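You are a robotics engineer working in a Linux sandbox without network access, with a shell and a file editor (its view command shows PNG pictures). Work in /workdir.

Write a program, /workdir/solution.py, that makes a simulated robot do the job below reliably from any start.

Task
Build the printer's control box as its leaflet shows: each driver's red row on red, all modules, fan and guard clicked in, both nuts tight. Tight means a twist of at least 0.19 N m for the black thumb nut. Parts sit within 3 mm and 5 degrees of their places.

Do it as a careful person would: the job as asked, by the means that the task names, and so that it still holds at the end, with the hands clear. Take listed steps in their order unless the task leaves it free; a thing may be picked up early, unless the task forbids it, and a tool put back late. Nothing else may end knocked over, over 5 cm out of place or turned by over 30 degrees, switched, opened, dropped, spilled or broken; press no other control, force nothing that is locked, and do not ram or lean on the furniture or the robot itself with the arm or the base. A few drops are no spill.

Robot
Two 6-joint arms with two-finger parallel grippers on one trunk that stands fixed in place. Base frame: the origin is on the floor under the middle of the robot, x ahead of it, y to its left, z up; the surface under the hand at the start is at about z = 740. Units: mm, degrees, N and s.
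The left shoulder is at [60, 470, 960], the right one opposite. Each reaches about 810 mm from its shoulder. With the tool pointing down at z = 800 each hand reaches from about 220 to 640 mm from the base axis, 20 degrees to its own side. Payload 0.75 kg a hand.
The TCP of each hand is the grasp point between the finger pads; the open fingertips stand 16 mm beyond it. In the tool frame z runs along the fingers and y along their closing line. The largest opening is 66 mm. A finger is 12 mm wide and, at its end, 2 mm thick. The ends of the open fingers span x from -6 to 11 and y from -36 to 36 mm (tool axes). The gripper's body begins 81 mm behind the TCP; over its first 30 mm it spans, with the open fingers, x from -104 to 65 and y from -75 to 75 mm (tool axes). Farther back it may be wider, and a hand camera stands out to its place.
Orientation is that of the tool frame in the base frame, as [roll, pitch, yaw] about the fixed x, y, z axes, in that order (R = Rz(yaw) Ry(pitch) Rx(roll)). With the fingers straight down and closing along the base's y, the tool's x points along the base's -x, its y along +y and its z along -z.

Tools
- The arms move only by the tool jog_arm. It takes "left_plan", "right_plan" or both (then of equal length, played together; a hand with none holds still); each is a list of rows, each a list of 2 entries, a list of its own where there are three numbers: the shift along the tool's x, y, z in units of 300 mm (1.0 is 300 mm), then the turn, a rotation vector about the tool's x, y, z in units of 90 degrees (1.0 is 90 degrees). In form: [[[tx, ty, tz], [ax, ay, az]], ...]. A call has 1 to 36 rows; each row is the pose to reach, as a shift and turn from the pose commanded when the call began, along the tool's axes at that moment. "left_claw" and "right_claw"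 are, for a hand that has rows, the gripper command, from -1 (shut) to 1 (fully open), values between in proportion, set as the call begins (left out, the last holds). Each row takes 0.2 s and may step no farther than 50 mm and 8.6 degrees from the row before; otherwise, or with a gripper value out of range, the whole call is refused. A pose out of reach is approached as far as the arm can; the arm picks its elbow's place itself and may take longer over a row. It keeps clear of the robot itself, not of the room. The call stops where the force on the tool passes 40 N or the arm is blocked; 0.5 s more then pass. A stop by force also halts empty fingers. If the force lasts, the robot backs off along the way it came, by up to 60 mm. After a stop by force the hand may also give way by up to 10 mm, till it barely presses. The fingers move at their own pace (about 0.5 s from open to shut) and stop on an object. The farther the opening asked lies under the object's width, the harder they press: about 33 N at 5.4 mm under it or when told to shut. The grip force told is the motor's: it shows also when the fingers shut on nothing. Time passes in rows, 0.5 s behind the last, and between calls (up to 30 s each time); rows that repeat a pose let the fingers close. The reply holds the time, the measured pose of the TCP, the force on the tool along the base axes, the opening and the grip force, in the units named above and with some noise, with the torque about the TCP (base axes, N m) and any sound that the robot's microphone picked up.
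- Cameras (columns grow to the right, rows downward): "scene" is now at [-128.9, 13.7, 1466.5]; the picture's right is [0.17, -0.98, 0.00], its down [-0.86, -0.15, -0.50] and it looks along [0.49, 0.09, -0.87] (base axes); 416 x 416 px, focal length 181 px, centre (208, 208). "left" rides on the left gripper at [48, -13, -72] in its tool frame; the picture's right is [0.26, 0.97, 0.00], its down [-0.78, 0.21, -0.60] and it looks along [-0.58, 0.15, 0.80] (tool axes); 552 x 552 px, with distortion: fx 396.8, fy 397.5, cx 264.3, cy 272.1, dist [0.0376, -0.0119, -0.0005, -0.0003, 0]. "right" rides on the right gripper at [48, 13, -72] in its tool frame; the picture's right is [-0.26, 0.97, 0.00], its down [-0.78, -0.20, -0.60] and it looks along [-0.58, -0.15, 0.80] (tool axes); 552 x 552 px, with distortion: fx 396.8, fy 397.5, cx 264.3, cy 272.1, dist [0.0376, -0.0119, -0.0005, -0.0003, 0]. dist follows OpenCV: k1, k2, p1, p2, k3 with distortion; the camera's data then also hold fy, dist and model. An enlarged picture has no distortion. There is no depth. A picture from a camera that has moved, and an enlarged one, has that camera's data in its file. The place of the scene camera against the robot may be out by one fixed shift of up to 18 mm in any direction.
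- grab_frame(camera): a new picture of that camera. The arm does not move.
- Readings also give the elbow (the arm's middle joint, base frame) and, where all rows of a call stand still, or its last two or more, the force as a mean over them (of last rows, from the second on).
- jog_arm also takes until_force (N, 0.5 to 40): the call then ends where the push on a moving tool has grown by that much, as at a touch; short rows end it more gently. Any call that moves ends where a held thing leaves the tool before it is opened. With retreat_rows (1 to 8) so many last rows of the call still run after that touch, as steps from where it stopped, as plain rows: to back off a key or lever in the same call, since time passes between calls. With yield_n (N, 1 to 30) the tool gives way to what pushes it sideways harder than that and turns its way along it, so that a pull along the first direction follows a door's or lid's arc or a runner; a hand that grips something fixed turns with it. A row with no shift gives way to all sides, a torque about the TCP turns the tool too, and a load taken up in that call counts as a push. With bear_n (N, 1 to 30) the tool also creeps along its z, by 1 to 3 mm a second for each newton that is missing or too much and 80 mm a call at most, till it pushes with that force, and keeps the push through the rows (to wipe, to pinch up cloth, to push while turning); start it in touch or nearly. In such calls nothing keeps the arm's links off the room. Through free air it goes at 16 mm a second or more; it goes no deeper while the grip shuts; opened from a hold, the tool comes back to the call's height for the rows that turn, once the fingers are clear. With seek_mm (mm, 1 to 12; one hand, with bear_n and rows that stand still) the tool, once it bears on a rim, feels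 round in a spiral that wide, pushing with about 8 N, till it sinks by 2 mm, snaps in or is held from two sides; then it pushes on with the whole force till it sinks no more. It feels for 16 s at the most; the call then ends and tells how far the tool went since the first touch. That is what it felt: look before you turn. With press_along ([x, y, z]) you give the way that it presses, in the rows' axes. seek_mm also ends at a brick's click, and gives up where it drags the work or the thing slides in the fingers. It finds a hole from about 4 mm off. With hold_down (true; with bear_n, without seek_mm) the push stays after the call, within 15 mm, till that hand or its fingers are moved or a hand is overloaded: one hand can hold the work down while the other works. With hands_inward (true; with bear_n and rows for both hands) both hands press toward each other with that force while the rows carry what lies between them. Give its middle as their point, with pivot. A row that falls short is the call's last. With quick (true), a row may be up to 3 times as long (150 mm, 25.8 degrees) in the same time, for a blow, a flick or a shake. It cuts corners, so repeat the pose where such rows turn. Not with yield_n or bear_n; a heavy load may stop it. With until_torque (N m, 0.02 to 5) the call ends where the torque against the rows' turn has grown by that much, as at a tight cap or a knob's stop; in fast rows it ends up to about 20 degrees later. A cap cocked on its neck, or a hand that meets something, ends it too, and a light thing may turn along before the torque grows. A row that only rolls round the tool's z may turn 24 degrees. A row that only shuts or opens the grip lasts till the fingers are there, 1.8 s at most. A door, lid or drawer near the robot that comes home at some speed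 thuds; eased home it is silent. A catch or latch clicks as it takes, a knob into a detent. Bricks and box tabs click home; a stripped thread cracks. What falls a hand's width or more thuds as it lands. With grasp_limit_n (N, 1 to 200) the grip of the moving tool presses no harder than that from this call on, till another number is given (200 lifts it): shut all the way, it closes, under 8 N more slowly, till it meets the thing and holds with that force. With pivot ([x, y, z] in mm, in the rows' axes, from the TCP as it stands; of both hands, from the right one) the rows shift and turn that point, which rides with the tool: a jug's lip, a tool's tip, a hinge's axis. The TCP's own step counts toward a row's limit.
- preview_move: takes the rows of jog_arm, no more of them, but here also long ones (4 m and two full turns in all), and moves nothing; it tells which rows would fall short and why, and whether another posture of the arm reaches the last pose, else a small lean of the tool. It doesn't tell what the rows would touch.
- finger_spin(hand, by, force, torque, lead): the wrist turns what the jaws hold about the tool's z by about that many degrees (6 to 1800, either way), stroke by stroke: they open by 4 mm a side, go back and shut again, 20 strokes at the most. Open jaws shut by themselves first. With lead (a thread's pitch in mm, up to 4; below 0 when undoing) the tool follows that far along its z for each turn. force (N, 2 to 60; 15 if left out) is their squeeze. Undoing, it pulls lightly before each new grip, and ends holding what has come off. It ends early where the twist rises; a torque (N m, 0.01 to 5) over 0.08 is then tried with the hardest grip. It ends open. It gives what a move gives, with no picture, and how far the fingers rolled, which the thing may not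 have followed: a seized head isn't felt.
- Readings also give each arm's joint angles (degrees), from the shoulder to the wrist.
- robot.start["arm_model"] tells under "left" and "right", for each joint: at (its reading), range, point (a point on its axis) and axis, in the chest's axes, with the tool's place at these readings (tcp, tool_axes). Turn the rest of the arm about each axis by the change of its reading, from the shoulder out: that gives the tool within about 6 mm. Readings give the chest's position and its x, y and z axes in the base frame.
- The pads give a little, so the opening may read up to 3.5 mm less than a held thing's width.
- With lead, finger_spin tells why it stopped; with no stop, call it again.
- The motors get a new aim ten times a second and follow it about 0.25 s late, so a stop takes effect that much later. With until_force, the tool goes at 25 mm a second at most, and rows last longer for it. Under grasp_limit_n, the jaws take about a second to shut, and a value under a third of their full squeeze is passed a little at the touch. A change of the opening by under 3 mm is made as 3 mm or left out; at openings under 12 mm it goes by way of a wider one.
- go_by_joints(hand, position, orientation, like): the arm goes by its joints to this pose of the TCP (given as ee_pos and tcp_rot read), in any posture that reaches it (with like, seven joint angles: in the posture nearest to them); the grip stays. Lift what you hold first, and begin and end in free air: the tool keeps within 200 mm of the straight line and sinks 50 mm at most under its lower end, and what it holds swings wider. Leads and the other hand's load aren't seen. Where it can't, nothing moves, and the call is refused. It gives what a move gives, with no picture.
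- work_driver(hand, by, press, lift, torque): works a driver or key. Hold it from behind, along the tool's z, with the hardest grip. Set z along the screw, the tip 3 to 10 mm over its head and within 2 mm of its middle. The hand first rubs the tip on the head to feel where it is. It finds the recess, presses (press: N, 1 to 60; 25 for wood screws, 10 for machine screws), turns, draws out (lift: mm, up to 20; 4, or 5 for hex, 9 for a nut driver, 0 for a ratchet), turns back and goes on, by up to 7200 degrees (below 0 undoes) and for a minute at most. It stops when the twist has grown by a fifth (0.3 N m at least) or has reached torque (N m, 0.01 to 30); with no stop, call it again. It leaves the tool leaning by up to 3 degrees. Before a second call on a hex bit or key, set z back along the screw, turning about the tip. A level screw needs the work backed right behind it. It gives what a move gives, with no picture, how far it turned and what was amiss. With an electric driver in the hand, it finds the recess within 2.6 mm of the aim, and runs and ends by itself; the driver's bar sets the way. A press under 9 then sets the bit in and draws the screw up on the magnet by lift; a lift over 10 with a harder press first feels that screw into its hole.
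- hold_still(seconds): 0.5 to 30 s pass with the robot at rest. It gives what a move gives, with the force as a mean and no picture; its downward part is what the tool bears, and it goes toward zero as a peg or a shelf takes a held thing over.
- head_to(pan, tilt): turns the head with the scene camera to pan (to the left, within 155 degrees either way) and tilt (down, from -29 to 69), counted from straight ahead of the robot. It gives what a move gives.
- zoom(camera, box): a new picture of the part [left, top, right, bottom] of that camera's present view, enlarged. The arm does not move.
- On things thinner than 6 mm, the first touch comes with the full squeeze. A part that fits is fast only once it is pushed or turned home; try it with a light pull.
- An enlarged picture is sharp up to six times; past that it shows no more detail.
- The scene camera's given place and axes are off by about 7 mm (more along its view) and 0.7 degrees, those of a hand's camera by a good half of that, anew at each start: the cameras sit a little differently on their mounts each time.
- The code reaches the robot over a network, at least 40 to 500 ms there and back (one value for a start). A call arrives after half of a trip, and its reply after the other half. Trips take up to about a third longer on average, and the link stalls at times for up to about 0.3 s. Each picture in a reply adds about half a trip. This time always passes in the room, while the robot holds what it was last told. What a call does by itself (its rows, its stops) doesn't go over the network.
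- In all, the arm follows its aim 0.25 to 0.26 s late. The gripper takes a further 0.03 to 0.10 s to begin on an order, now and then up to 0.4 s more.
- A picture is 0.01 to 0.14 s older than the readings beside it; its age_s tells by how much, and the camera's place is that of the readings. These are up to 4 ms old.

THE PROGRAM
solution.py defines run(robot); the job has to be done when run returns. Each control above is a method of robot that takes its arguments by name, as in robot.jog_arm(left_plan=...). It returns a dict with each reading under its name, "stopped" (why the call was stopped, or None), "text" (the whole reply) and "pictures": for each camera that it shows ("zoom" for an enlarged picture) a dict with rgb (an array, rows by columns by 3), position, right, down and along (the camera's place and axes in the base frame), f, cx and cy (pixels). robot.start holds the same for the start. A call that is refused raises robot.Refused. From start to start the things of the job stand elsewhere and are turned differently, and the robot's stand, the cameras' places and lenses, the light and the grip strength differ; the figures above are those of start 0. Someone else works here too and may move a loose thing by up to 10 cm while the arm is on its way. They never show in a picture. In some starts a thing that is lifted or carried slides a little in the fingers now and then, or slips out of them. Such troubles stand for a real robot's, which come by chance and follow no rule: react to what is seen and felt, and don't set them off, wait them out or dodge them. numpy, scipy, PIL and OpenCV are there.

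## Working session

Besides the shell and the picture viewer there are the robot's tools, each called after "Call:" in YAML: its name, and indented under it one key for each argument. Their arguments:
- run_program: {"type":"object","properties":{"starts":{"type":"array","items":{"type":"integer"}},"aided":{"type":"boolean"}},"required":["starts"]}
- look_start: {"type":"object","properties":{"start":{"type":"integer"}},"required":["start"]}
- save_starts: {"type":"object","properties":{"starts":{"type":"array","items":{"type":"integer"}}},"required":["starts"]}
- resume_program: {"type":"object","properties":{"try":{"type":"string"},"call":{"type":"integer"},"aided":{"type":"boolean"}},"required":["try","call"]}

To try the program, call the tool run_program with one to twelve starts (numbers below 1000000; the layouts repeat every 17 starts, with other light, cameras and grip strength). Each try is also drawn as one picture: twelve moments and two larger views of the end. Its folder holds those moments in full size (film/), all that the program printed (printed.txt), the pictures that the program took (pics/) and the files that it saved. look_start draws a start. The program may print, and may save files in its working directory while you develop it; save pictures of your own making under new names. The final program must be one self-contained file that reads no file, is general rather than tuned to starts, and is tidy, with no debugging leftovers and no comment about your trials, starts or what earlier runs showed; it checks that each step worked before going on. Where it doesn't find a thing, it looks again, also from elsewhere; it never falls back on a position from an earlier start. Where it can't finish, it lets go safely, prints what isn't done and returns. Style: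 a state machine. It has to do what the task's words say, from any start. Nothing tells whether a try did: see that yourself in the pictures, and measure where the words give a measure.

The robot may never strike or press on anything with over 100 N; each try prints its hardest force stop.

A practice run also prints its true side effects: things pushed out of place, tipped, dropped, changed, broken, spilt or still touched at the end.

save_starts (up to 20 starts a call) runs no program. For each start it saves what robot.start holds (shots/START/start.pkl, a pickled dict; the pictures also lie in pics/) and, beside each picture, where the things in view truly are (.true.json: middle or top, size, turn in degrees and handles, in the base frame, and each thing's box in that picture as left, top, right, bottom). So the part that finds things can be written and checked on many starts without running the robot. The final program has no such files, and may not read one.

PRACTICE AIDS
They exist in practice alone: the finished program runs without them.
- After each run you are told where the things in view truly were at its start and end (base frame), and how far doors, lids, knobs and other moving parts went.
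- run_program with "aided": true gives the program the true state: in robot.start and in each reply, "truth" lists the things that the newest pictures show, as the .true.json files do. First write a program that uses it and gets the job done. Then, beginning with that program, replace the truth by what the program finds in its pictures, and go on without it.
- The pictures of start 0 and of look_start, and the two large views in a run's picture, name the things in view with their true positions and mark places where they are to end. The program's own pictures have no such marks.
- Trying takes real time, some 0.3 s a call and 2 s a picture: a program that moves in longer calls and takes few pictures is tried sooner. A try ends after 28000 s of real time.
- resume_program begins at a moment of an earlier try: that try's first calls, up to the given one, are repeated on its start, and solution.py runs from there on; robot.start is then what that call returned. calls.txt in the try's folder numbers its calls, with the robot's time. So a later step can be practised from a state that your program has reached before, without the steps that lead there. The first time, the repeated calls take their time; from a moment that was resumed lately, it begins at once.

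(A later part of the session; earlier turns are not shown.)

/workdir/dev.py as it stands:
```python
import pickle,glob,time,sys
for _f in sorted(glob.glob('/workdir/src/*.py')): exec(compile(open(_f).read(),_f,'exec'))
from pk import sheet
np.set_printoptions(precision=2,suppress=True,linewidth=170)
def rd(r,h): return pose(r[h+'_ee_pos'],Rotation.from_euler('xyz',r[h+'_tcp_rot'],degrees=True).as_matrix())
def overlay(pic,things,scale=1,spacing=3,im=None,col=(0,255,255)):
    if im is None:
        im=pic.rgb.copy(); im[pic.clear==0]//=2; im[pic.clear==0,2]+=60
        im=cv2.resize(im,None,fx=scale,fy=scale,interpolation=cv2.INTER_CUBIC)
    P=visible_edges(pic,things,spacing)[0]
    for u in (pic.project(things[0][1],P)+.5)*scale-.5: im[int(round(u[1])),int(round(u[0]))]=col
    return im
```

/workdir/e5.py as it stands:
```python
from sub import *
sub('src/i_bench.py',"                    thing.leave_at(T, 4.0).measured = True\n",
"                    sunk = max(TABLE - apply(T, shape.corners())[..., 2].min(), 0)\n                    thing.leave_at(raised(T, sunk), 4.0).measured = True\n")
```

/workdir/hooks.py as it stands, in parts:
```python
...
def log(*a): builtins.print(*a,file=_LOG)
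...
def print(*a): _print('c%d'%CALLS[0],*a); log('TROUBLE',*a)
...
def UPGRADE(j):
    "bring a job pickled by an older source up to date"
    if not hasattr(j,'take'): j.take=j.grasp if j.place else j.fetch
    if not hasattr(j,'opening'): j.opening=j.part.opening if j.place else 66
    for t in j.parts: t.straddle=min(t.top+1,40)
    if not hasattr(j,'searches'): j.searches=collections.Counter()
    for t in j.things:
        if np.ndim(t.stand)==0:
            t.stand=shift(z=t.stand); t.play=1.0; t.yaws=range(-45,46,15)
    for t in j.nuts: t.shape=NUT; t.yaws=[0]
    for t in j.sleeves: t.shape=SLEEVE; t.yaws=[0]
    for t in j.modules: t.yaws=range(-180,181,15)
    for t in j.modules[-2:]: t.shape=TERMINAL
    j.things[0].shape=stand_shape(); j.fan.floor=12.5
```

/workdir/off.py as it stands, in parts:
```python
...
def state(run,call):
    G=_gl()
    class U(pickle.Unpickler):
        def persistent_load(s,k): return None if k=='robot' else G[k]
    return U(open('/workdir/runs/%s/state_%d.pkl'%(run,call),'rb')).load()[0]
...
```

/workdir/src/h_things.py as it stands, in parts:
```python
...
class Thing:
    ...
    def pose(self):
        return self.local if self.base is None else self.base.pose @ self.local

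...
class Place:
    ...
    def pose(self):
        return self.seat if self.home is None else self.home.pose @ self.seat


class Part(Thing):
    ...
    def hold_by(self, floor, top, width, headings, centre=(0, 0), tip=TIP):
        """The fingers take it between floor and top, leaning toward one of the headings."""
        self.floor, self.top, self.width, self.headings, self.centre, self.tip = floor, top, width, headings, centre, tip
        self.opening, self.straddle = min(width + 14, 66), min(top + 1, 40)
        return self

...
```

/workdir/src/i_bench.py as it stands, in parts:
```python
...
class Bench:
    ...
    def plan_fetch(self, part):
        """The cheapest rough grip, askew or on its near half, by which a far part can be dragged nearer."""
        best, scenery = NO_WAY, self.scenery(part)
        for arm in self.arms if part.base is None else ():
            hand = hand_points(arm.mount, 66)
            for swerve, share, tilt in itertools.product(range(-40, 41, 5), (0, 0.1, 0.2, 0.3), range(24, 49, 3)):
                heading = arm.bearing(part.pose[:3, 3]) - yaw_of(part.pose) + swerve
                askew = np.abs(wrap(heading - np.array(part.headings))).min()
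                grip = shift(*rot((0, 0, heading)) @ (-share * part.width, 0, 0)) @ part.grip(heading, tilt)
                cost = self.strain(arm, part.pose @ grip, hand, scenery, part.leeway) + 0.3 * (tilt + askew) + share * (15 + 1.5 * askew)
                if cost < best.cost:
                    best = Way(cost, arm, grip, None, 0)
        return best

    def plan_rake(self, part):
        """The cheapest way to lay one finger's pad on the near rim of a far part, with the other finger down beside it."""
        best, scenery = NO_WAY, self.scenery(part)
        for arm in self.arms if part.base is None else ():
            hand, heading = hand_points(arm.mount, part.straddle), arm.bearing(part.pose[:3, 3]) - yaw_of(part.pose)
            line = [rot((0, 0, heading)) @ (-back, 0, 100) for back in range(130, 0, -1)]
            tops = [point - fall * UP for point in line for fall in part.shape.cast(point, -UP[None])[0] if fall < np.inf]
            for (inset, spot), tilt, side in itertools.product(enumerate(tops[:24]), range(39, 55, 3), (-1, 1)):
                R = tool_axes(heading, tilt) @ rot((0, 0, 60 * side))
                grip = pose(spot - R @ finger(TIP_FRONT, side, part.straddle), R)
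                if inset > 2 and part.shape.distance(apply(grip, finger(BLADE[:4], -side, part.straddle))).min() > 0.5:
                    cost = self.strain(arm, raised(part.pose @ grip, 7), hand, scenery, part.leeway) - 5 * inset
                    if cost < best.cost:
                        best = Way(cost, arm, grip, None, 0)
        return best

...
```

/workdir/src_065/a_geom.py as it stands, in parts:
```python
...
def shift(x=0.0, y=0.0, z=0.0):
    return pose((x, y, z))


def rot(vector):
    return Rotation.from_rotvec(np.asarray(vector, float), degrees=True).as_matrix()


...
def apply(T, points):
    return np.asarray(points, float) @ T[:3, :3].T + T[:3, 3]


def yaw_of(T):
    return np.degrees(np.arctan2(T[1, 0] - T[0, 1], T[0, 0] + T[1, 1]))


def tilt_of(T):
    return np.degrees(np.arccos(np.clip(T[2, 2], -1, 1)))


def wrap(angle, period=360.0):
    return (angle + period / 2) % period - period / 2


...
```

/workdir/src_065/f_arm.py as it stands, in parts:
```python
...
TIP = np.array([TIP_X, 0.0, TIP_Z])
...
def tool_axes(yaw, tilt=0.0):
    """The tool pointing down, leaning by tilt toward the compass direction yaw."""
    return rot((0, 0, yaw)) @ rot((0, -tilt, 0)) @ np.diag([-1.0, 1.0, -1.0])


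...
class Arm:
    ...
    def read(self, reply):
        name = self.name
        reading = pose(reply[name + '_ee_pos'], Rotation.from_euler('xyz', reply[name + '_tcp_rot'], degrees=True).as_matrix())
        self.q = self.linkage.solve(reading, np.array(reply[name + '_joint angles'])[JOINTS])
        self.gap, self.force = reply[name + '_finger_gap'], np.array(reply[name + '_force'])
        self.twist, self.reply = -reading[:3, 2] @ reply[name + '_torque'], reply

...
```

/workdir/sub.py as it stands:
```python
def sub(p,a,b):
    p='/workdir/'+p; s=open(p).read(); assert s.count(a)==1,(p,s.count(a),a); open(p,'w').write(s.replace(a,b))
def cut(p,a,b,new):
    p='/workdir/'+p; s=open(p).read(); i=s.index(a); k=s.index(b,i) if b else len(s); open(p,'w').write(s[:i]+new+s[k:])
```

```bash
cd /workdir; cat > q4.py <<'E'
from off import *
for f in sorted(glob.glob('runs/0[5-7]*/log.txt')):
    L=open(f).read().split('\n'); r=f.split('/')[1]; call=None
    for i,l in enumerate(L):
        if l.startswith('== state approach'): call=int(l.split()[-1])
        if l.startswith('-- fetch'):
            try: j=state(r,call)
            except Exception as e: print(r,'?'); continue
            g=j.grip; heading=yaw_of(g@pose(turn=tool_axes(0)))
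            nxt=[m for m in L[i:i+14] if 'rest' in m or 'search merit' in m]
            print(r,j.part.name,'askew %.0f'%abs(wrap(heading,90)),'back %.1f'%(-apply(g,TIP)[:2]@rot((0,0,heading))[:2,0]),'tilt %.0f'%(180-tilt_of(g)),j.part.pose[:2,3],re.findall(r'gap [\d.]+',nxt[0]),nxt[-1][20:50])
E
python q4.py
```

```text
059_start34 fan guard askew 38 back -0.4 tilt 48 [631.06  23.83] ['gap 62.1'] -3. -3.] gap 62.1/32
060_start102 fan guard askew 33 back 4.1 tilt 48 [633.13  19.66] ['gap 44.7']  0. -1.] gap 44.7/32
060_start107 fan guard askew 20 back -0.7 tilt 39 [621.48  51.57] ['gap 45.2'] -4. -4.] gap 45.2/31
062_start103 fan guard askew 13 back -0.7 tilt 39 [633.11  87.04] ['gap 44.6']  (array([605.94, 108.49, 740. 
062_start112 right nut askew 17 back 7.1 tilt 45 [ 694.28 -114.86] ['gap 23.5']  (array([ 666.04, -139.29,  74
062_start112 fan guard askew 32 back -0.4 tilt 48 [646.93  47.27] ['gap 44.2']  (array([624.69,  66.47, 740. 
062_start114 fan guard askew 15 back -0.7 tilt 39 [633.92  91.79] ['gap 44.4']  (array([600.01, 109.25, 740. 
062_start116 fan guard askew 23 back -0.6 tilt 42 [630.23  50.72] ['gap 44.2']  (array([599.31,  76.2 , 740. 
065_start117 fan guard askew 15 back -0.6 tilt 42 [631.31  53.92] ['gap 44.5']  (array([603.17,  72.03, 740. 
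065_start119 main board askew 19 back 10.3 tilt 48 [550.83  74.28] ['gap 14.8']  (array([560.7 ,  94.37, 777.3
065_start119 fan guard askew 33 back 4.1 tilt 48 [636.07  22.54] ['gap 44.4']  (array([617.34,  36.6 , 740. 
065_start124 fan guard askew 20 back -0.6 tilt 42 [629.67  53.35] ['gap 45.3']  (array([599.33,  74.69, 740. 
071_start128 fan guard askew 40 back 13.1 tilt 48 [686.95  75.55] ['gap 0.0'] -1. -2.] gap 0.0/26
```

```bash
cd /workdir; cat > e6.py <<'E'
from sub import *
sub('src/i_bench.py',"""                grip = shift(*rot((0, 0, heading)) @ (-share""","""                if share > 0.7 * np.sin(np.radians(45 - askew)):
                    continue
                grip = shift(*rot((0, 0, heading)) @ (-share""")
E
python e6.py; ./B 065_start128 963
```

```text
(no output)
```

Call:
resume_program:
  try: "065_start128"
  call: 963

```text
start 128: the program ran to its end; ended at 2331 s after 270 calls; force stops 0; side effects: none; picture: runs/072_start128/film.png
truly, at the start (base frame, mm): steel base plate middle [466.0, 96.0, 775.0], turned -89.0 degrees; main board middle [467.0, 319.0, 766.0], turned -104.0 degrees; vented hood middle [642.0, 315.0, 772.0], turned -90.0 degrees; spacer sleeve middle [582.0, 0.0, 766.0], turned 87.0 degrees; motor driver middle [432.0, -108.0, 761.0], turned -59.0 degrees; motor driver middle [453.0, -142.0, 761.0], turned -59.0 degrees; motor driver middle [473.0, -177.0, 761.0], turned -59.0 degrees; motor driver middle [494.0, -211.0, 761.0], turned -59.0 degrees; motor driver middle [455.0, -235.0, 761.0], turned -59.0 degrees; radio module middle [393.0, -132.0, 757.0], turned -59.0 degrees; heat sink middle [413.0, -166.0, 758.0], turned -59.0 degrees; heater relay middle [434.0, -201.0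, 759.0], turned -59.0 degrees; red blade fuse middle [395.0, -224.0, 760.0], turned -59.0 degrees; yellow blade fuse middle [416.0, -259.0, 760.0], turned -59.0 degrees; cooling fan middle [683.0, 126.0, 750.0], turned -98.0 degrees; fan guard middle [597.0, 82.0, 745.0], turned -94.0 degrees
truly, at the end (base frame, mm): steel base plate middle [293.0, 56.0, 775.0], turned -91.0 degrees; vented hood middle [292.0, 57.0, 780.0], turned -91.0 degrees; cooling fan middle [292.0, 57.0, 813.0], turned -91.0 degrees; fan guard middle [292.0, 57.0, 821.0], turned -91.0 degrees; black thumb nut middle [294.0, 136.0, 810.0], turned 115.0 degrees; black thumb nut middle [291.0, -24.0, 810.0], turned 63.0 degrees; poppy pane middle [433.0, -430.0, 792.0], turned -90.0 degrees; poppy pane middle [469.0, -430.0, 792.0], turned -90.0 degrees; poppy pane middle [505.0, -430.0, 792.0], turned -90.0 degrees; lantern base middle [485.0, -590.0, 760.0], turned -90.0 degrees; panel rack middle [485.0, -430.0, 750.0], turned -90.0 degrees; poppy pane middle [537.0, -430.0, 792.0], turned -90.0 degrees; folded yellow t-shirt middle [382.0, 785.0, 771.0], turned -89.0 degrees
c1233 The control box is built.
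done 549s
```

```bash
cd /workdir; ./L | grep "^-- \(approach\|rake\|fetch\|grasp\|give\|release\)\|search merit\|TIP\|heard" | cut -c1-150 | tail -42;  ./S 065_start123 | tail -3 | cut -c1-600; grep -n "== state\|^-- approach" runs/065_start123/log.txt | grep -A8 "approach left sleeve" | head -30
```

```text
 search merit 0.85 (array([703.66, 70.13, 740]), -77, 0) 0.9s
-- approach fan guard l tilt 48 fetch 
-- approach fan guard l tilt 48 fetch 
-- rake fan guard 
 search merit 0.86 (array([701.34, 66.66, 738.66]), -78, 0) 1.4s
-- approach fan guard l tilt 48 fetch 
-- rake fan guard 
 search merit 0.81 (array([708.15, 65.54, 740.37]), -78, 1) 0.8s
-- approach fan guard l tilt 48 fetch 
-- approach fan guard l tilt 48 fetch 
-- rake fan guard 
 search merit 0.81 (array([707.73, 66.04, 740.37]), -78, 1) 1.0s
-- approach fan guard l tilt 48 fetch 
-- approach fan guard l tilt 48 fetch 
-- rake fan guard 
 search merit 0.86 (array([702.53, 65.18, 738.35]), -79, 0) 1.3s
-- approach fan guard l tilt 48 fetch 
-- rake fan guard 
 search merit 0.81 (array([706.77, 66.31, 740.33]), -79, 1) 1.1s
-- approach fan guard l tilt 48 fetch 
-- approach fan guard l tilt 48 fetch 
-- rake fan guard 
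 search merit 0.82 (array([706.54, 65.99, 740.33]), -79, 1) 1.1s
-- approach fan guard l tilt 48 fetch 
-- approach fan guard l tilt 48 fetch 
-- rake fan guard 
 search merit 0.85 (array([683.59, 73.71, 738.78]), -79, 0) 1.6s
-- approach fan guard l tilt 42 fetch 
-- rake fan guard 
 search merit 0.80 (array([671.56, 83.59, 740.38]), -78, 1) 1.1s
-- approach fan guard l tilt 48 fetch 
-- approach fan guard l tilt 48 fetch 
-- fetch fan guard 
 search merit 0.81 (array([646.65, 104.37, 740.38]), -97, 1) 1.2s
-- approach fan guard l tilt 30 
-- approach fan guard l tilt 39 stage 
-- grasp fan guard 
-- release fan guard 
-- approach fan guard l tilt 18 
-- grasp fan guard 
 <1226 jog_arm> heard: snap
-- release fan guard 
left sleeve r tilt 30  |
left sleeve r tilt 30  | c481 m[-1.0 -0.0 0.0] w[1.5 -0.3 45.3] => 0.8 [0.2 0.7 0.1 0.7 0.2 0]
right sleeve r tilt 30  | c511 m[-0.8 -0.3 -0.2] w[-0.0 -1.0 46.2] RETRY BACK e[-1.5 -1.2 1.2] c526 m[0.4 0.7 0.5] BACK c534 m[0.1 -0.2 -0.2] w[-0.5 0.5 49.4] w[-0.6 2.4 49.2] RETRY BACK c544 m[0.4 0.4 -0.0] BACK c552 m[-0.0 -1.1 -0.0] BACK c560 m[-0.3 -0.0 0.7] w[-0.9 1.0 49.5] w[-1.8 3.3 49.4] RETRY BACK c570 m[-0.7 -0.7 0.3] w[-0.1 2.9 49.3] w[-0.8 3.9 49.2] RETRY BACK c580 m[-0.3 -0.2 0.1] w[-2.1 1.1 49.3] w[-2.7 3.0 49.2] RETRY BACK c590 m[-0.4 -0.1 0.3] w[1.2 -0.7 49.1] w[0.5 0.1 49.4] RETRY BACK c600 m[-0.2 0.3 0.2] w[-1.0 3.7 49.1] w[-1.6 4.2 49.1] RETRY BACK c610 m[-0.0 0.4 0.4] w[-2.
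699:-- approach left sleeve r tilt 30  
702:== state choose at call 463
704:== state approach at call 463
705:-- approach left sleeve r tilt 30  
721:== state offer at call 475
746:== state choose at call 493
748:== state approach at call 493
749:-- approach right sleeve r tilt 30  
768:== state offer at call 505
793:== state offer at call 520
805:== state offer at call 528
821:== state offer at call 538
```

```bash
cd /workdir; sed -i 's/part.straddle))).min() > 0.5:/part.straddle))).min() > 2.5:/' src/i_bench.py; ./B 065_start128 963 "
_r=Job.rake
def rake(self):
    arm, part = self.arm, self.part
    def tell(): log('   TIP',apply(inv(part.pose)@arm.tool,[finger(TIP_FRONT,s,arm.gap) for s in (-1,1)]).ravel())
    log('   TIP plan',apply(self.grip,[finger(TIP_FRONT,s,arm.gap) for s in (-1,1)]).ravel())
    arm.close_in(part.pose @ self.grip, TIP); tell()
    arm.slide(-5 * UP); tell(); log('TIP pic',keep(arm.picture().rgb.copy()))
    arm.slide(32 * unit((arm.shoulder - part.pose[:3, 3]) * (1, 1, 0))); tell(); keep(arm.picture().rgb.copy())
    arm.move(raised(arm.tool, 45), pace=12)
    return self.search
Job.rake=rake
UNTIL=lambda j,n: n in('fetch','grasp') or j.visits[j.part,j.rake]>4
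"
```

```text
(no output)
```

Call:
resume_program:
  try: "065_start128"
  call: 963

```text
start 128: the program ran to its end; ended at 2017 s after 106 calls; force stops 0; side effects: none; picture: runs/073_start128/film.png
truly, at the start (base frame, mm): steel base plate middle [466.0, 96.0, 775.0], turned -89.0 degrees; main board middle [467.0, 319.0, 766.0], turned -104.0 degrees; vented hood middle [642.0, 315.0, 772.0], turned -90.0 degrees; spacer sleeve middle [582.0, 0.0, 766.0], turned 87.0 degrees; motor driver middle [432.0, -108.0, 761.0], turned -59.0 degrees; motor driver middle [453.0, -142.0, 761.0], turned -59.0 degrees; motor driver middle [473.0, -177.0, 761.0], turned -59.0 degrees; motor driver middle [494.0, -211.0, 761.0], turned -59.0 degrees; motor driver middle [455.0, -235.0, 761.0], turned -59.0 degrees; radio module middle [393.0, -132.0, 757.0], turned -59.0 degrees; heat sink middle [413.0, -166.0, 758.0], turned -59.0 degrees; heater relay middle [434.0, -201.0, 759.0], turned -59.0 degrees; red blade fuse middle [395.0, -224.0, 760.0], turned -59.0 degrees; yellow blade fuse middle [416.0, -259.0, 760.0], turned -59.0 degrees; cooling fan middle [683.0, 126.0, 750.0], turned -98.0 degrees; fan guard middle [597.0, 82.0, 745.0], turned -94.0 degrees
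truly, at the end (base frame, mm): steel base plate middle [293.0, 56.0, 775.0], turned -91.0 degrees; vented hood middle [292.0, 57.0, 780.0], turned -91.0 degrees; cooling fan middle [292.0, 57.0, 813.0], turned -91.0 degrees; fan guard middle [665.0, 79.0, 745.0], turned -76.0 degrees; black thumb nut middle [294.0, 136.0, 810.0], turned 115.0 degrees; black thumb nut middle [291.0, -24.0, 810.0], turned 63.0 degrees; peg strip middle [580.0, -25.0, 750.0], turned -93.0 degrees; control box leaflet middle [827.0, 50.0, 873.0], turned -90.0 degrees; board rest middle [467.0, 319.0, 747.0], turned -104.0 degrees; poppy pane middle [433.0, -430.0, 792.0], turned -90.0 degrees; module holder middle [419.0, -187.0, 748.0], turned -58.0 degrees; poppy pane middle [469.0, -430.0, 792.0], turned -90.0 degrees; poppy pane middle [505.0, -430.0, 792.0], turned -90.0 degrees; lantern base middle [485.0, -590.0, 760.0], turned -90.0 degrees; panel rack middle [485.0, -430.0, 750.0], turned -90.0 degrees; poppy pane middle [537.0, -430.0, 792.0], turned -90.0 degrees
```

```bash
cd /workdir; ./L | grep "^-- \(approach\|rake\|fetch\|grasp\|give\|release\)\|search merit\|TIP\|heard" | cut -c1-150 | tail -42
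```

```text
-- approach fan guard l tilt 45 fetch 
-- rake fan guard 
 TIP plan [-17.32 -25.55 3.19 -16.65 -17.29 9.61]
 TIP [-16.7 -24.59 5.73 -16.03 -16.37 12.2]
 TIP [-16.31 -24.43 4.39 -15.62 -16.01 11.08]
TIP pic 2
 TIP [-32.93 -44.7 3.7 -32.36 -37.69 9.44]
 search merit 0.85 (array([702.89, 72.3 , 740]), -78, 0) 0.7s
-- approach fan guard l tilt 48 fetch 
-- approach fan guard l tilt 45 fetch 
-- rake fan guard 
 TIP plan [-17.36 -25.52 3.19 -16.67 -17.26 9.61]
 TIP [-16.77 -24.56 4.79 -16.07 -16.34 11.24]
 TIP [-15.48 -23.64 4.26 -14.79 -15.21 10.95]
TIP pic 7
 TIP [-33.42 -44.2 3.75 -32.87 -37.17 9.47]
 search merit 0.85 (array([694.62, 72.91, 738.99]), -77, 0) 0.9s
-- approach fan guard l tilt 45 fetch 
-- rake fan guard 
 TIP plan [-17.5 -25.43 3.19 -16.77 -17.17 9.61]
 TIP [-16.96 -24.45 4.61 -16.24 -16.28 11.14]
 TIP [-16.43 -24.14 4.16 -15.7 -15.75 10.89]
TIP pic 17
 TIP [-31.79 -44.02 3.39 -31.22 -37.03 9.16]
 search merit 0.81 (array([698.68, 75.06, 740.4]), -77, 1) 0.7s
-- approach fan guard l tilt 48 fetch 
-- approach fan guard l tilt 45 fetch 
-- rake fan guard 
 TIP plan [-17.47 -25.28 3.31 -16.77 -17.34 9.49]
 TIP [-18.3 -24.41 5.51 -17.62 -16.5 11.72]
 TIP [-17.21 -24.03 4.46 -16.51 -15.84 10.97]
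TIP pic 22
 TIP [-33.04 -42.55 3.6 -32.48 -35.77 9.15]
 search merit 0.81 (array([694.45, 74.37, 740.4]), -75, 1) 0.7s
-- approach fan guard l tilt 48 fetch 
-- approach fan guard l tilt 42 fetch 
-- rake fan guard 
 TIP plan [-16.73 -15.78 9.61 -25.23 -16.6 3.54]
 TIP [-17.51 -16.67 11.51 -25.98 -17.57 5.41]
 TIP [-15.95 -15.55 11.05 -24.38 -16.42 4.89]
TIP pic 27
 TIP [-39.38 -31.01 9.03 -46.95 -31.8 3.37]
```

```bash
cd /workdir; sed -i 's/part.straddle))).min() > 2.5:/part.straddle))).min() > 1:/' src/i_bench.py; sed -i 's/min(top + 1, 40)/min(top - 1.5, 40)/' src/h_things.py; sed -i 's/min(t.top+1,40)/min(t.top-1.5,40)/' hooks.py;  ./B 065_start128 963 "
_r=Job.rake
def rake(self):
    arm, part = self.arm, self.part
    def tell(): log('   TIP',apply(inv(part.pose)@arm.tool,[finger(TIP_FRONT,s,arm.gap) for s in (-1,1)]).ravel(),arm.force)
    log('   TIP plan',apply(self.grip,[finger(TIP_FRONT,s,arm.gap) for s in (-1,1)]).ravel())
    arm.close_in(part.pose @ self.grip, TIP); tell()
    arm.slide(-5 * UP); tell(); log('TIP pic',keep(arm.picture().rgb.copy()))
    for k in range(2):
        arm.slide(16 * unit((arm.shoulder - part.pose[:3, 3]) * (1, 1, 0))); tell(); keep(arm.picture().rgb.copy())
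    arm.move(raised(arm.tool, 45), pace=12)
    return self.search
Job.rake=rake
UNTIL=lambda j,n: n in('fetch','grasp') or j.visits[j.part,j.rake]>4
"
```

```text
(no output)
```

Call:
resume_program:
  try: "065_start128"
  call: 963

```text
start 128: the program ran to its end; ended at 1936 s after 51 calls; force stops 0; side effects: none; picture: runs/074_start128/film.png
truly, at the start (base frame, mm): steel base plate middle [466.0, 96.0, 775.0], turned -89.0 degrees; main board middle [467.0, 319.0, 766.0], turned -104.0 degrees; vented hood middle [642.0, 315.0, 772.0], turned -90.0 degrees; spacer sleeve middle [582.0, 0.0, 766.0], turned 87.0 degrees; motor driver middle [432.0, -108.0, 761.0], turned -59.0 degrees; motor driver middle [453.0, -142.0, 761.0], turned -59.0 degrees; motor driver middle [473.0, -177.0, 761.0], turned -59.0 degrees; motor driver middle [494.0, -211.0, 761.0], turned -59.0 degrees; motor driver middle [455.0, -235.0, 761.0], turned -59.0 degrees; radio module middle [393.0, -132.0, 757.0], turned -59.0 degrees; heat sink middle [413.0, -166.0, 758.0], turned -59.0 degrees; heater relay middle [434.0, -201.0, 759.0], turned -59.0 degrees; red blade fuse middle [395.0, -224.0, 760.0], turned -59.0 degrees; yellow blade fuse middle [416.0, -259.0, 760.0], turned -59.0 degrees; cooling fan middle [683.0, 126.0, 750.0], turned -98.0 degrees; fan guard middle [597.0, 82.0, 745.0], turned -94.0 degrees
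truly, at the end (base frame, mm): steel base plate middle [293.0, 56.0, 775.0], turned -91.0 degrees; vented hood middle [292.0, 57.0, 780.0], turned -91.0 degrees; cooling fan middle [292.0, 57.0, 813.0], turned -91.0 degrees; fan guard middle [652.0, 74.0, 745.0], turned -94.0 degrees; black thumb nut middle [294.0, 136.0, 810.0], turned 115.0 degrees; black thumb nut middle [291.0, -24.0, 810.0], turned 63.0 degrees; peg strip middle [580.0, -25.0, 750.0], turned -93.0 degrees; control box leaflet middle [827.0, 50.0, 873.0], turned -90.0 degrees; board rest middle [467.0, 319.0, 747.0], turned -104.0 degrees; module holder middle [419.0, -187.0, 748.0], turned -58.0 degrees; poppy pane middle [433.0, -430.0, 792.0], turned -90.0 degrees; poppy pane middle [469.0, -430.0, 792.0], turned -90.0 degrees; poppy pane middle [505.0, -430.0, 792.0], turned -90.0 degrees; lantern base middle [485.0, -590.0, 760.0], turned -90.0 degrees; panel rack middle [485.0, -430.0, 750.0], turned -90.0 degrees; poppy pane middle [537.0, -430.0, 792.0], turned -90.0 degrees
```

```bash
cd /workdir; ./L | grep "^-- \(approach\|rake\|fetch\|grasp\|give\|release\)\|search merit\|TIP\|heard" | cut -c1-150 | tail -52
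```

```text
-- approach fan guard l tilt 45 fetch 
-- rake fan guard 
 TIP plan [-17.14 -23.26 4.97 -16.67 -17.6 9.37]
 TIP [-15.4 -23.28 6.68 -14.98 -17.66 11.14] [1.1 0.1 5.5]
 TIP [-14.76 -22.98 6.15 -14.34 -17.15 10.81] [-17.6 12.4 11.5]
TIP pic 2
 TIP [-22.27 -31.63 5.36 -21.8 -25.1 10.76] [20.1 -12.8 4]
 TIP [-31.69 -43.97 5.63 -31.24 -37.75 10.76] [14.5 -10.7 5.7]
 search merit 0.84 (array([684.03, 80.32, 740]), -78, 0) 0.7s
-- approach fan guard l tilt 48 fetch 
-- approach fan guard l tilt 39 fetch 
-- rake fan guard 
 TIP plan [-17.55 -24.11 5.12 -16.64 -17.06 9.75]
 TIP [-16.36 -22.62 6.29 -15.41 -15.6 10.96] [-17.8 12.6 9]
 TIP [-15.42 -21.83 5.97 -14.45 -14.6 10.85] [-16.6 12 10.6]
TIP pic 8
 TIP [-22.51 -31.26 5.28 -21.48 -23.53 10.67] [19.7 -12.5 5.3]
 TIP [-33.99 -42.09 3.45 -33.22 -36.22 7.51] [21.2 -13.7 1.7]
 search merit 0.84 (array([660.01, 75.57, 739.25]), -94, 1) 0.8s
-- approach fan guard l tilt 45 fetch 
-- fetch fan guard 
```

```bash
cd /workdir; ./B 065_start125 165 "
def PATCH(j):
    a,p=j.arm,j.part
    a.read(j.robot.start); a.anchor(np.array([0,-1,0,0,0,0.]))
    p.source=Place(j.holder,p.local,p.place.entry); p.put(a,inv(j.grip)); p.gripped,p.likeness=p.local,.52
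    a.move(raised(a.tool,-18),pace=6,free=False)
    j._next='lift'
UNTIL=lambda j,n: n=='choose' and j.modules[2].fitted"
```

```text
(no output)
```

Call:
resume_program:
  try: "065_start125"
  call: 174

```text
start 125: the program ran to its end; ended at 409 s after 33 calls; force stops 0; side effects: none; picture: runs/075_start125/film.png
truly, at the start (base frame, mm): steel base plate middle [448.0, 78.0, 775.0], turned -97.0 degrees; main board middle [499.0, 356.0, 766.0], turned -93.0 degrees; vented hood middle [685.0, 329.0, 772.0], turned -75.0 degrees; spacer sleeve middle [619.0, -53.0, 766.0], turned 79.0 degrees; motor driver middle [462.0, -115.0, 761.0], turned -64.0 degrees; motor driver middle [479.0, -151.0, 761.0], turned -64.0 degrees; motor driver middle [497.0, -187.0, 761.0], turned -64.0 degrees; motor driver middle [514.0, -223.0, 761.0], turned -64.0 degrees; motor driver middle [473.0, -243.0, 761.0], turned -64.0 degrees; radio module middle [420.0, -135.0, 757.0], turned -64.0 degrees; heat sink middle [438.0, -171.0, 758.0], turned -64.0 degrees; heater relay middle [455.0, -207.0, 759.0], turned -64.0 degrees; terminal block middle [396.0, -192.0, 759.0], turned -64.0 degrees; red blade fuse middle [414.0, -228.0, 760.0], turned -64.0 degrees; yellow blade fuse middle [431.0, -264.0, 760.0], turned -64.0 degrees; cooling fan middle [574.0, 142.0, 750.0], turned -103.0 degrees
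truly, at the end (base frame, mm): steel base plate middle [303.0, 62.0, 775.0], turned -94.0 degrees; main board middle [303.0, 61.0, 770.0], turned -94.0 degrees; vented hood middle [685.0, 329.0, 772.0], turned -75.0 degrees; motor driver middle [349.0, 116.0, 774.0], turned -94.0 degrees; motor driver middle [347.0, 87.0, 774.0], turned -94.0 degrees; motor driver middle [345.0, 58.0, 774.0], turned -94.0 degrees; heat sink middle [442.0, -168.0, 758.0], turned -66.0 degrees; module holder middle [451.0, -186.0, 748.0], turned -66.0 degrees; board rest middle [499.0, 356.0, 747.0], turned -93.0 degrees; folded yellow t-shirt middle [382.0, 785.0, 771.0], turned -89.0 degrees; control box leaflet middle [792.0, -39.0, 873.0], turned -94.0 degrees
```

```bash
cd /workdir; ./L | cut -c1-150 | head -42
```

```text
 c166 r move err [3.12 1.64 7.49 0.55 -0.82 0.2] F[1 1 5] gap 13.9/33
-- lift driver 3 
 c167 r move err [1.98 0.62 1.67 -0 -0.21 0.33] F[0 -0 -11] gap 13.9/33
 v0 c168 look_in_hand doubt 2 share 0.77 moved [0.89 -0.13 2.05 0.09 0.18 -0.01] 0.2s
 v1 c168 look doubt 3 share 0.09 moved [-0.41 -0.31 -0.23 -0.11 0.01 -0.08] 0.2s
 v2 c168 look doubt 12 share 0.10 moved [-0.25 5.51 -0 0.03 -0.01 -3.06] 0.3s
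 c169 r move err [2.01 1.07 6.59 0.48 -0.71 0.08] proud [-0.15 2.65 6.6] F[-3 -3 7] gap 13.9/33
 c170 r slide [-0 -0 -7.6] proud [-0.03 3.45 0.91] F[3 2 10] gap 13.9/33
-- release driver 3 
 c171 r rest proud [-0.25 3.76 0.81] F[11 5 -2] gap 13.9/32
 c172 r claw 28.8 proud [0.05 4.61 1.14] F[6 4 1] gap 28.8/0
 c173 r move err [1.37 0.48 4.76 0.36 -0.48 -0.07] F[0 -0 -8] gap 28.8/0
== state choose at call 173
-- choose driver 3 @22s
== state approach at call 173
-- approach driver 3 r tilt 12 
 c174 r move err [0.03 -1.43 0.97 -0.16 -0.03 -0.1] F[1 1 5] gap 28.8/0
 v3 c175 look doubt 20 share 0.65 moved [4.15 3.45 -0.56 -0.26 -0.39 -1.75] 0.3s
 c176 r move err [0.18 0.49 -0.39 0.01 -0.02 -0.17] F[-14 -8 3] gap 28.8/0
 v4 c177 look doubt 3 share 0.63 moved [0.03 0.09 -0.21 -0.27 -0.41 -0.12] 0.3s
-- grasp driver 3 
 c178 r slide [2.02 5.36 -10.23] F[-11 -7 4] gap 28.8/0
 c179 r slide [1.05 3.19 -7.86] F[-14 -8 3] gap 28.8/0
 c180 r slide [1.07 1.6 -4.07] F[-14 -7 4] gap 28.8/0
 c181 r rest F[8 5 -1] gap 13.9/33
-- lift driver 3 
 c182 r move err [-0.61 -0.92 -1.44 -0.04 -0.12 -0.14] F[-1 -0 -7] gap 13.9/33
 v5 c183 look_in_hand doubt 2 share 0.79 moved [0.36 -0.04 0.18 -0.01 -0.24 -0.24] 0.2s
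 v6 c183 look doubt 3 share 0.56 moved [0.12 -0.44 -0.47 -0.1 0.02 0.12] 0.3s
-- carry driver 3 
 c184 r move err [0.48 -0.66 1.04 -0.13 0.08 -0.08] proud [17.44 4.97 77.54] F[2 2 4] gap 13.9/33
 v7 c185 look_in_hand doubt 2 share 0.83 moved [0.42 0.03 0.11 0.01 -0.39 -0.08] 0.3s
 v8 c185 look doubt 10 share 0.69 moved [-0.05 0.22 0.87 0.15 -0.05 -0.14] 0.3s
== state offer at call 185
-- offer driver 3 
 c186 r move err [-0.01 1.6 0.49 0.05 0.02 0.13] proud [8.56 2.65 29.01] F[-11 -18 2] gap 13.9/33
 v9 c187 look_in_hand doubt 2 share 0.79 moved [0.41 -0.01 0.13 0.01 -0.43 -0.07] 0.2s
 v10 c187 look doubt 2 share 0.60 moved [0 -0.05 1 0.49 -0.41 0.01] 0.2s
 c188 r slide [-0.97 3.04 -11.1] proud [5.91 1.28 17.55] F[-11 -18 4] gap 13.9/33
 c189 r slide [-0.18 3.27 -6] proud [1.67 0.48 10.62] F[-11 -19 2] gap 13.9/33
 c190 r slide [-0.03 0.42 -2.31] proud [1.1 0.98 10.03] F[-6 -11 2] gap 13.9/33
 c191 r slide [-0.75 0.73 -3.52] proud [0.61 1.12 7.42] F[-5 -9 3] gap 13.9/33
```

```bash
cd /workdir; ./B; rm -rf src_076; cp -r src src_076
```

```text
(no output)
```

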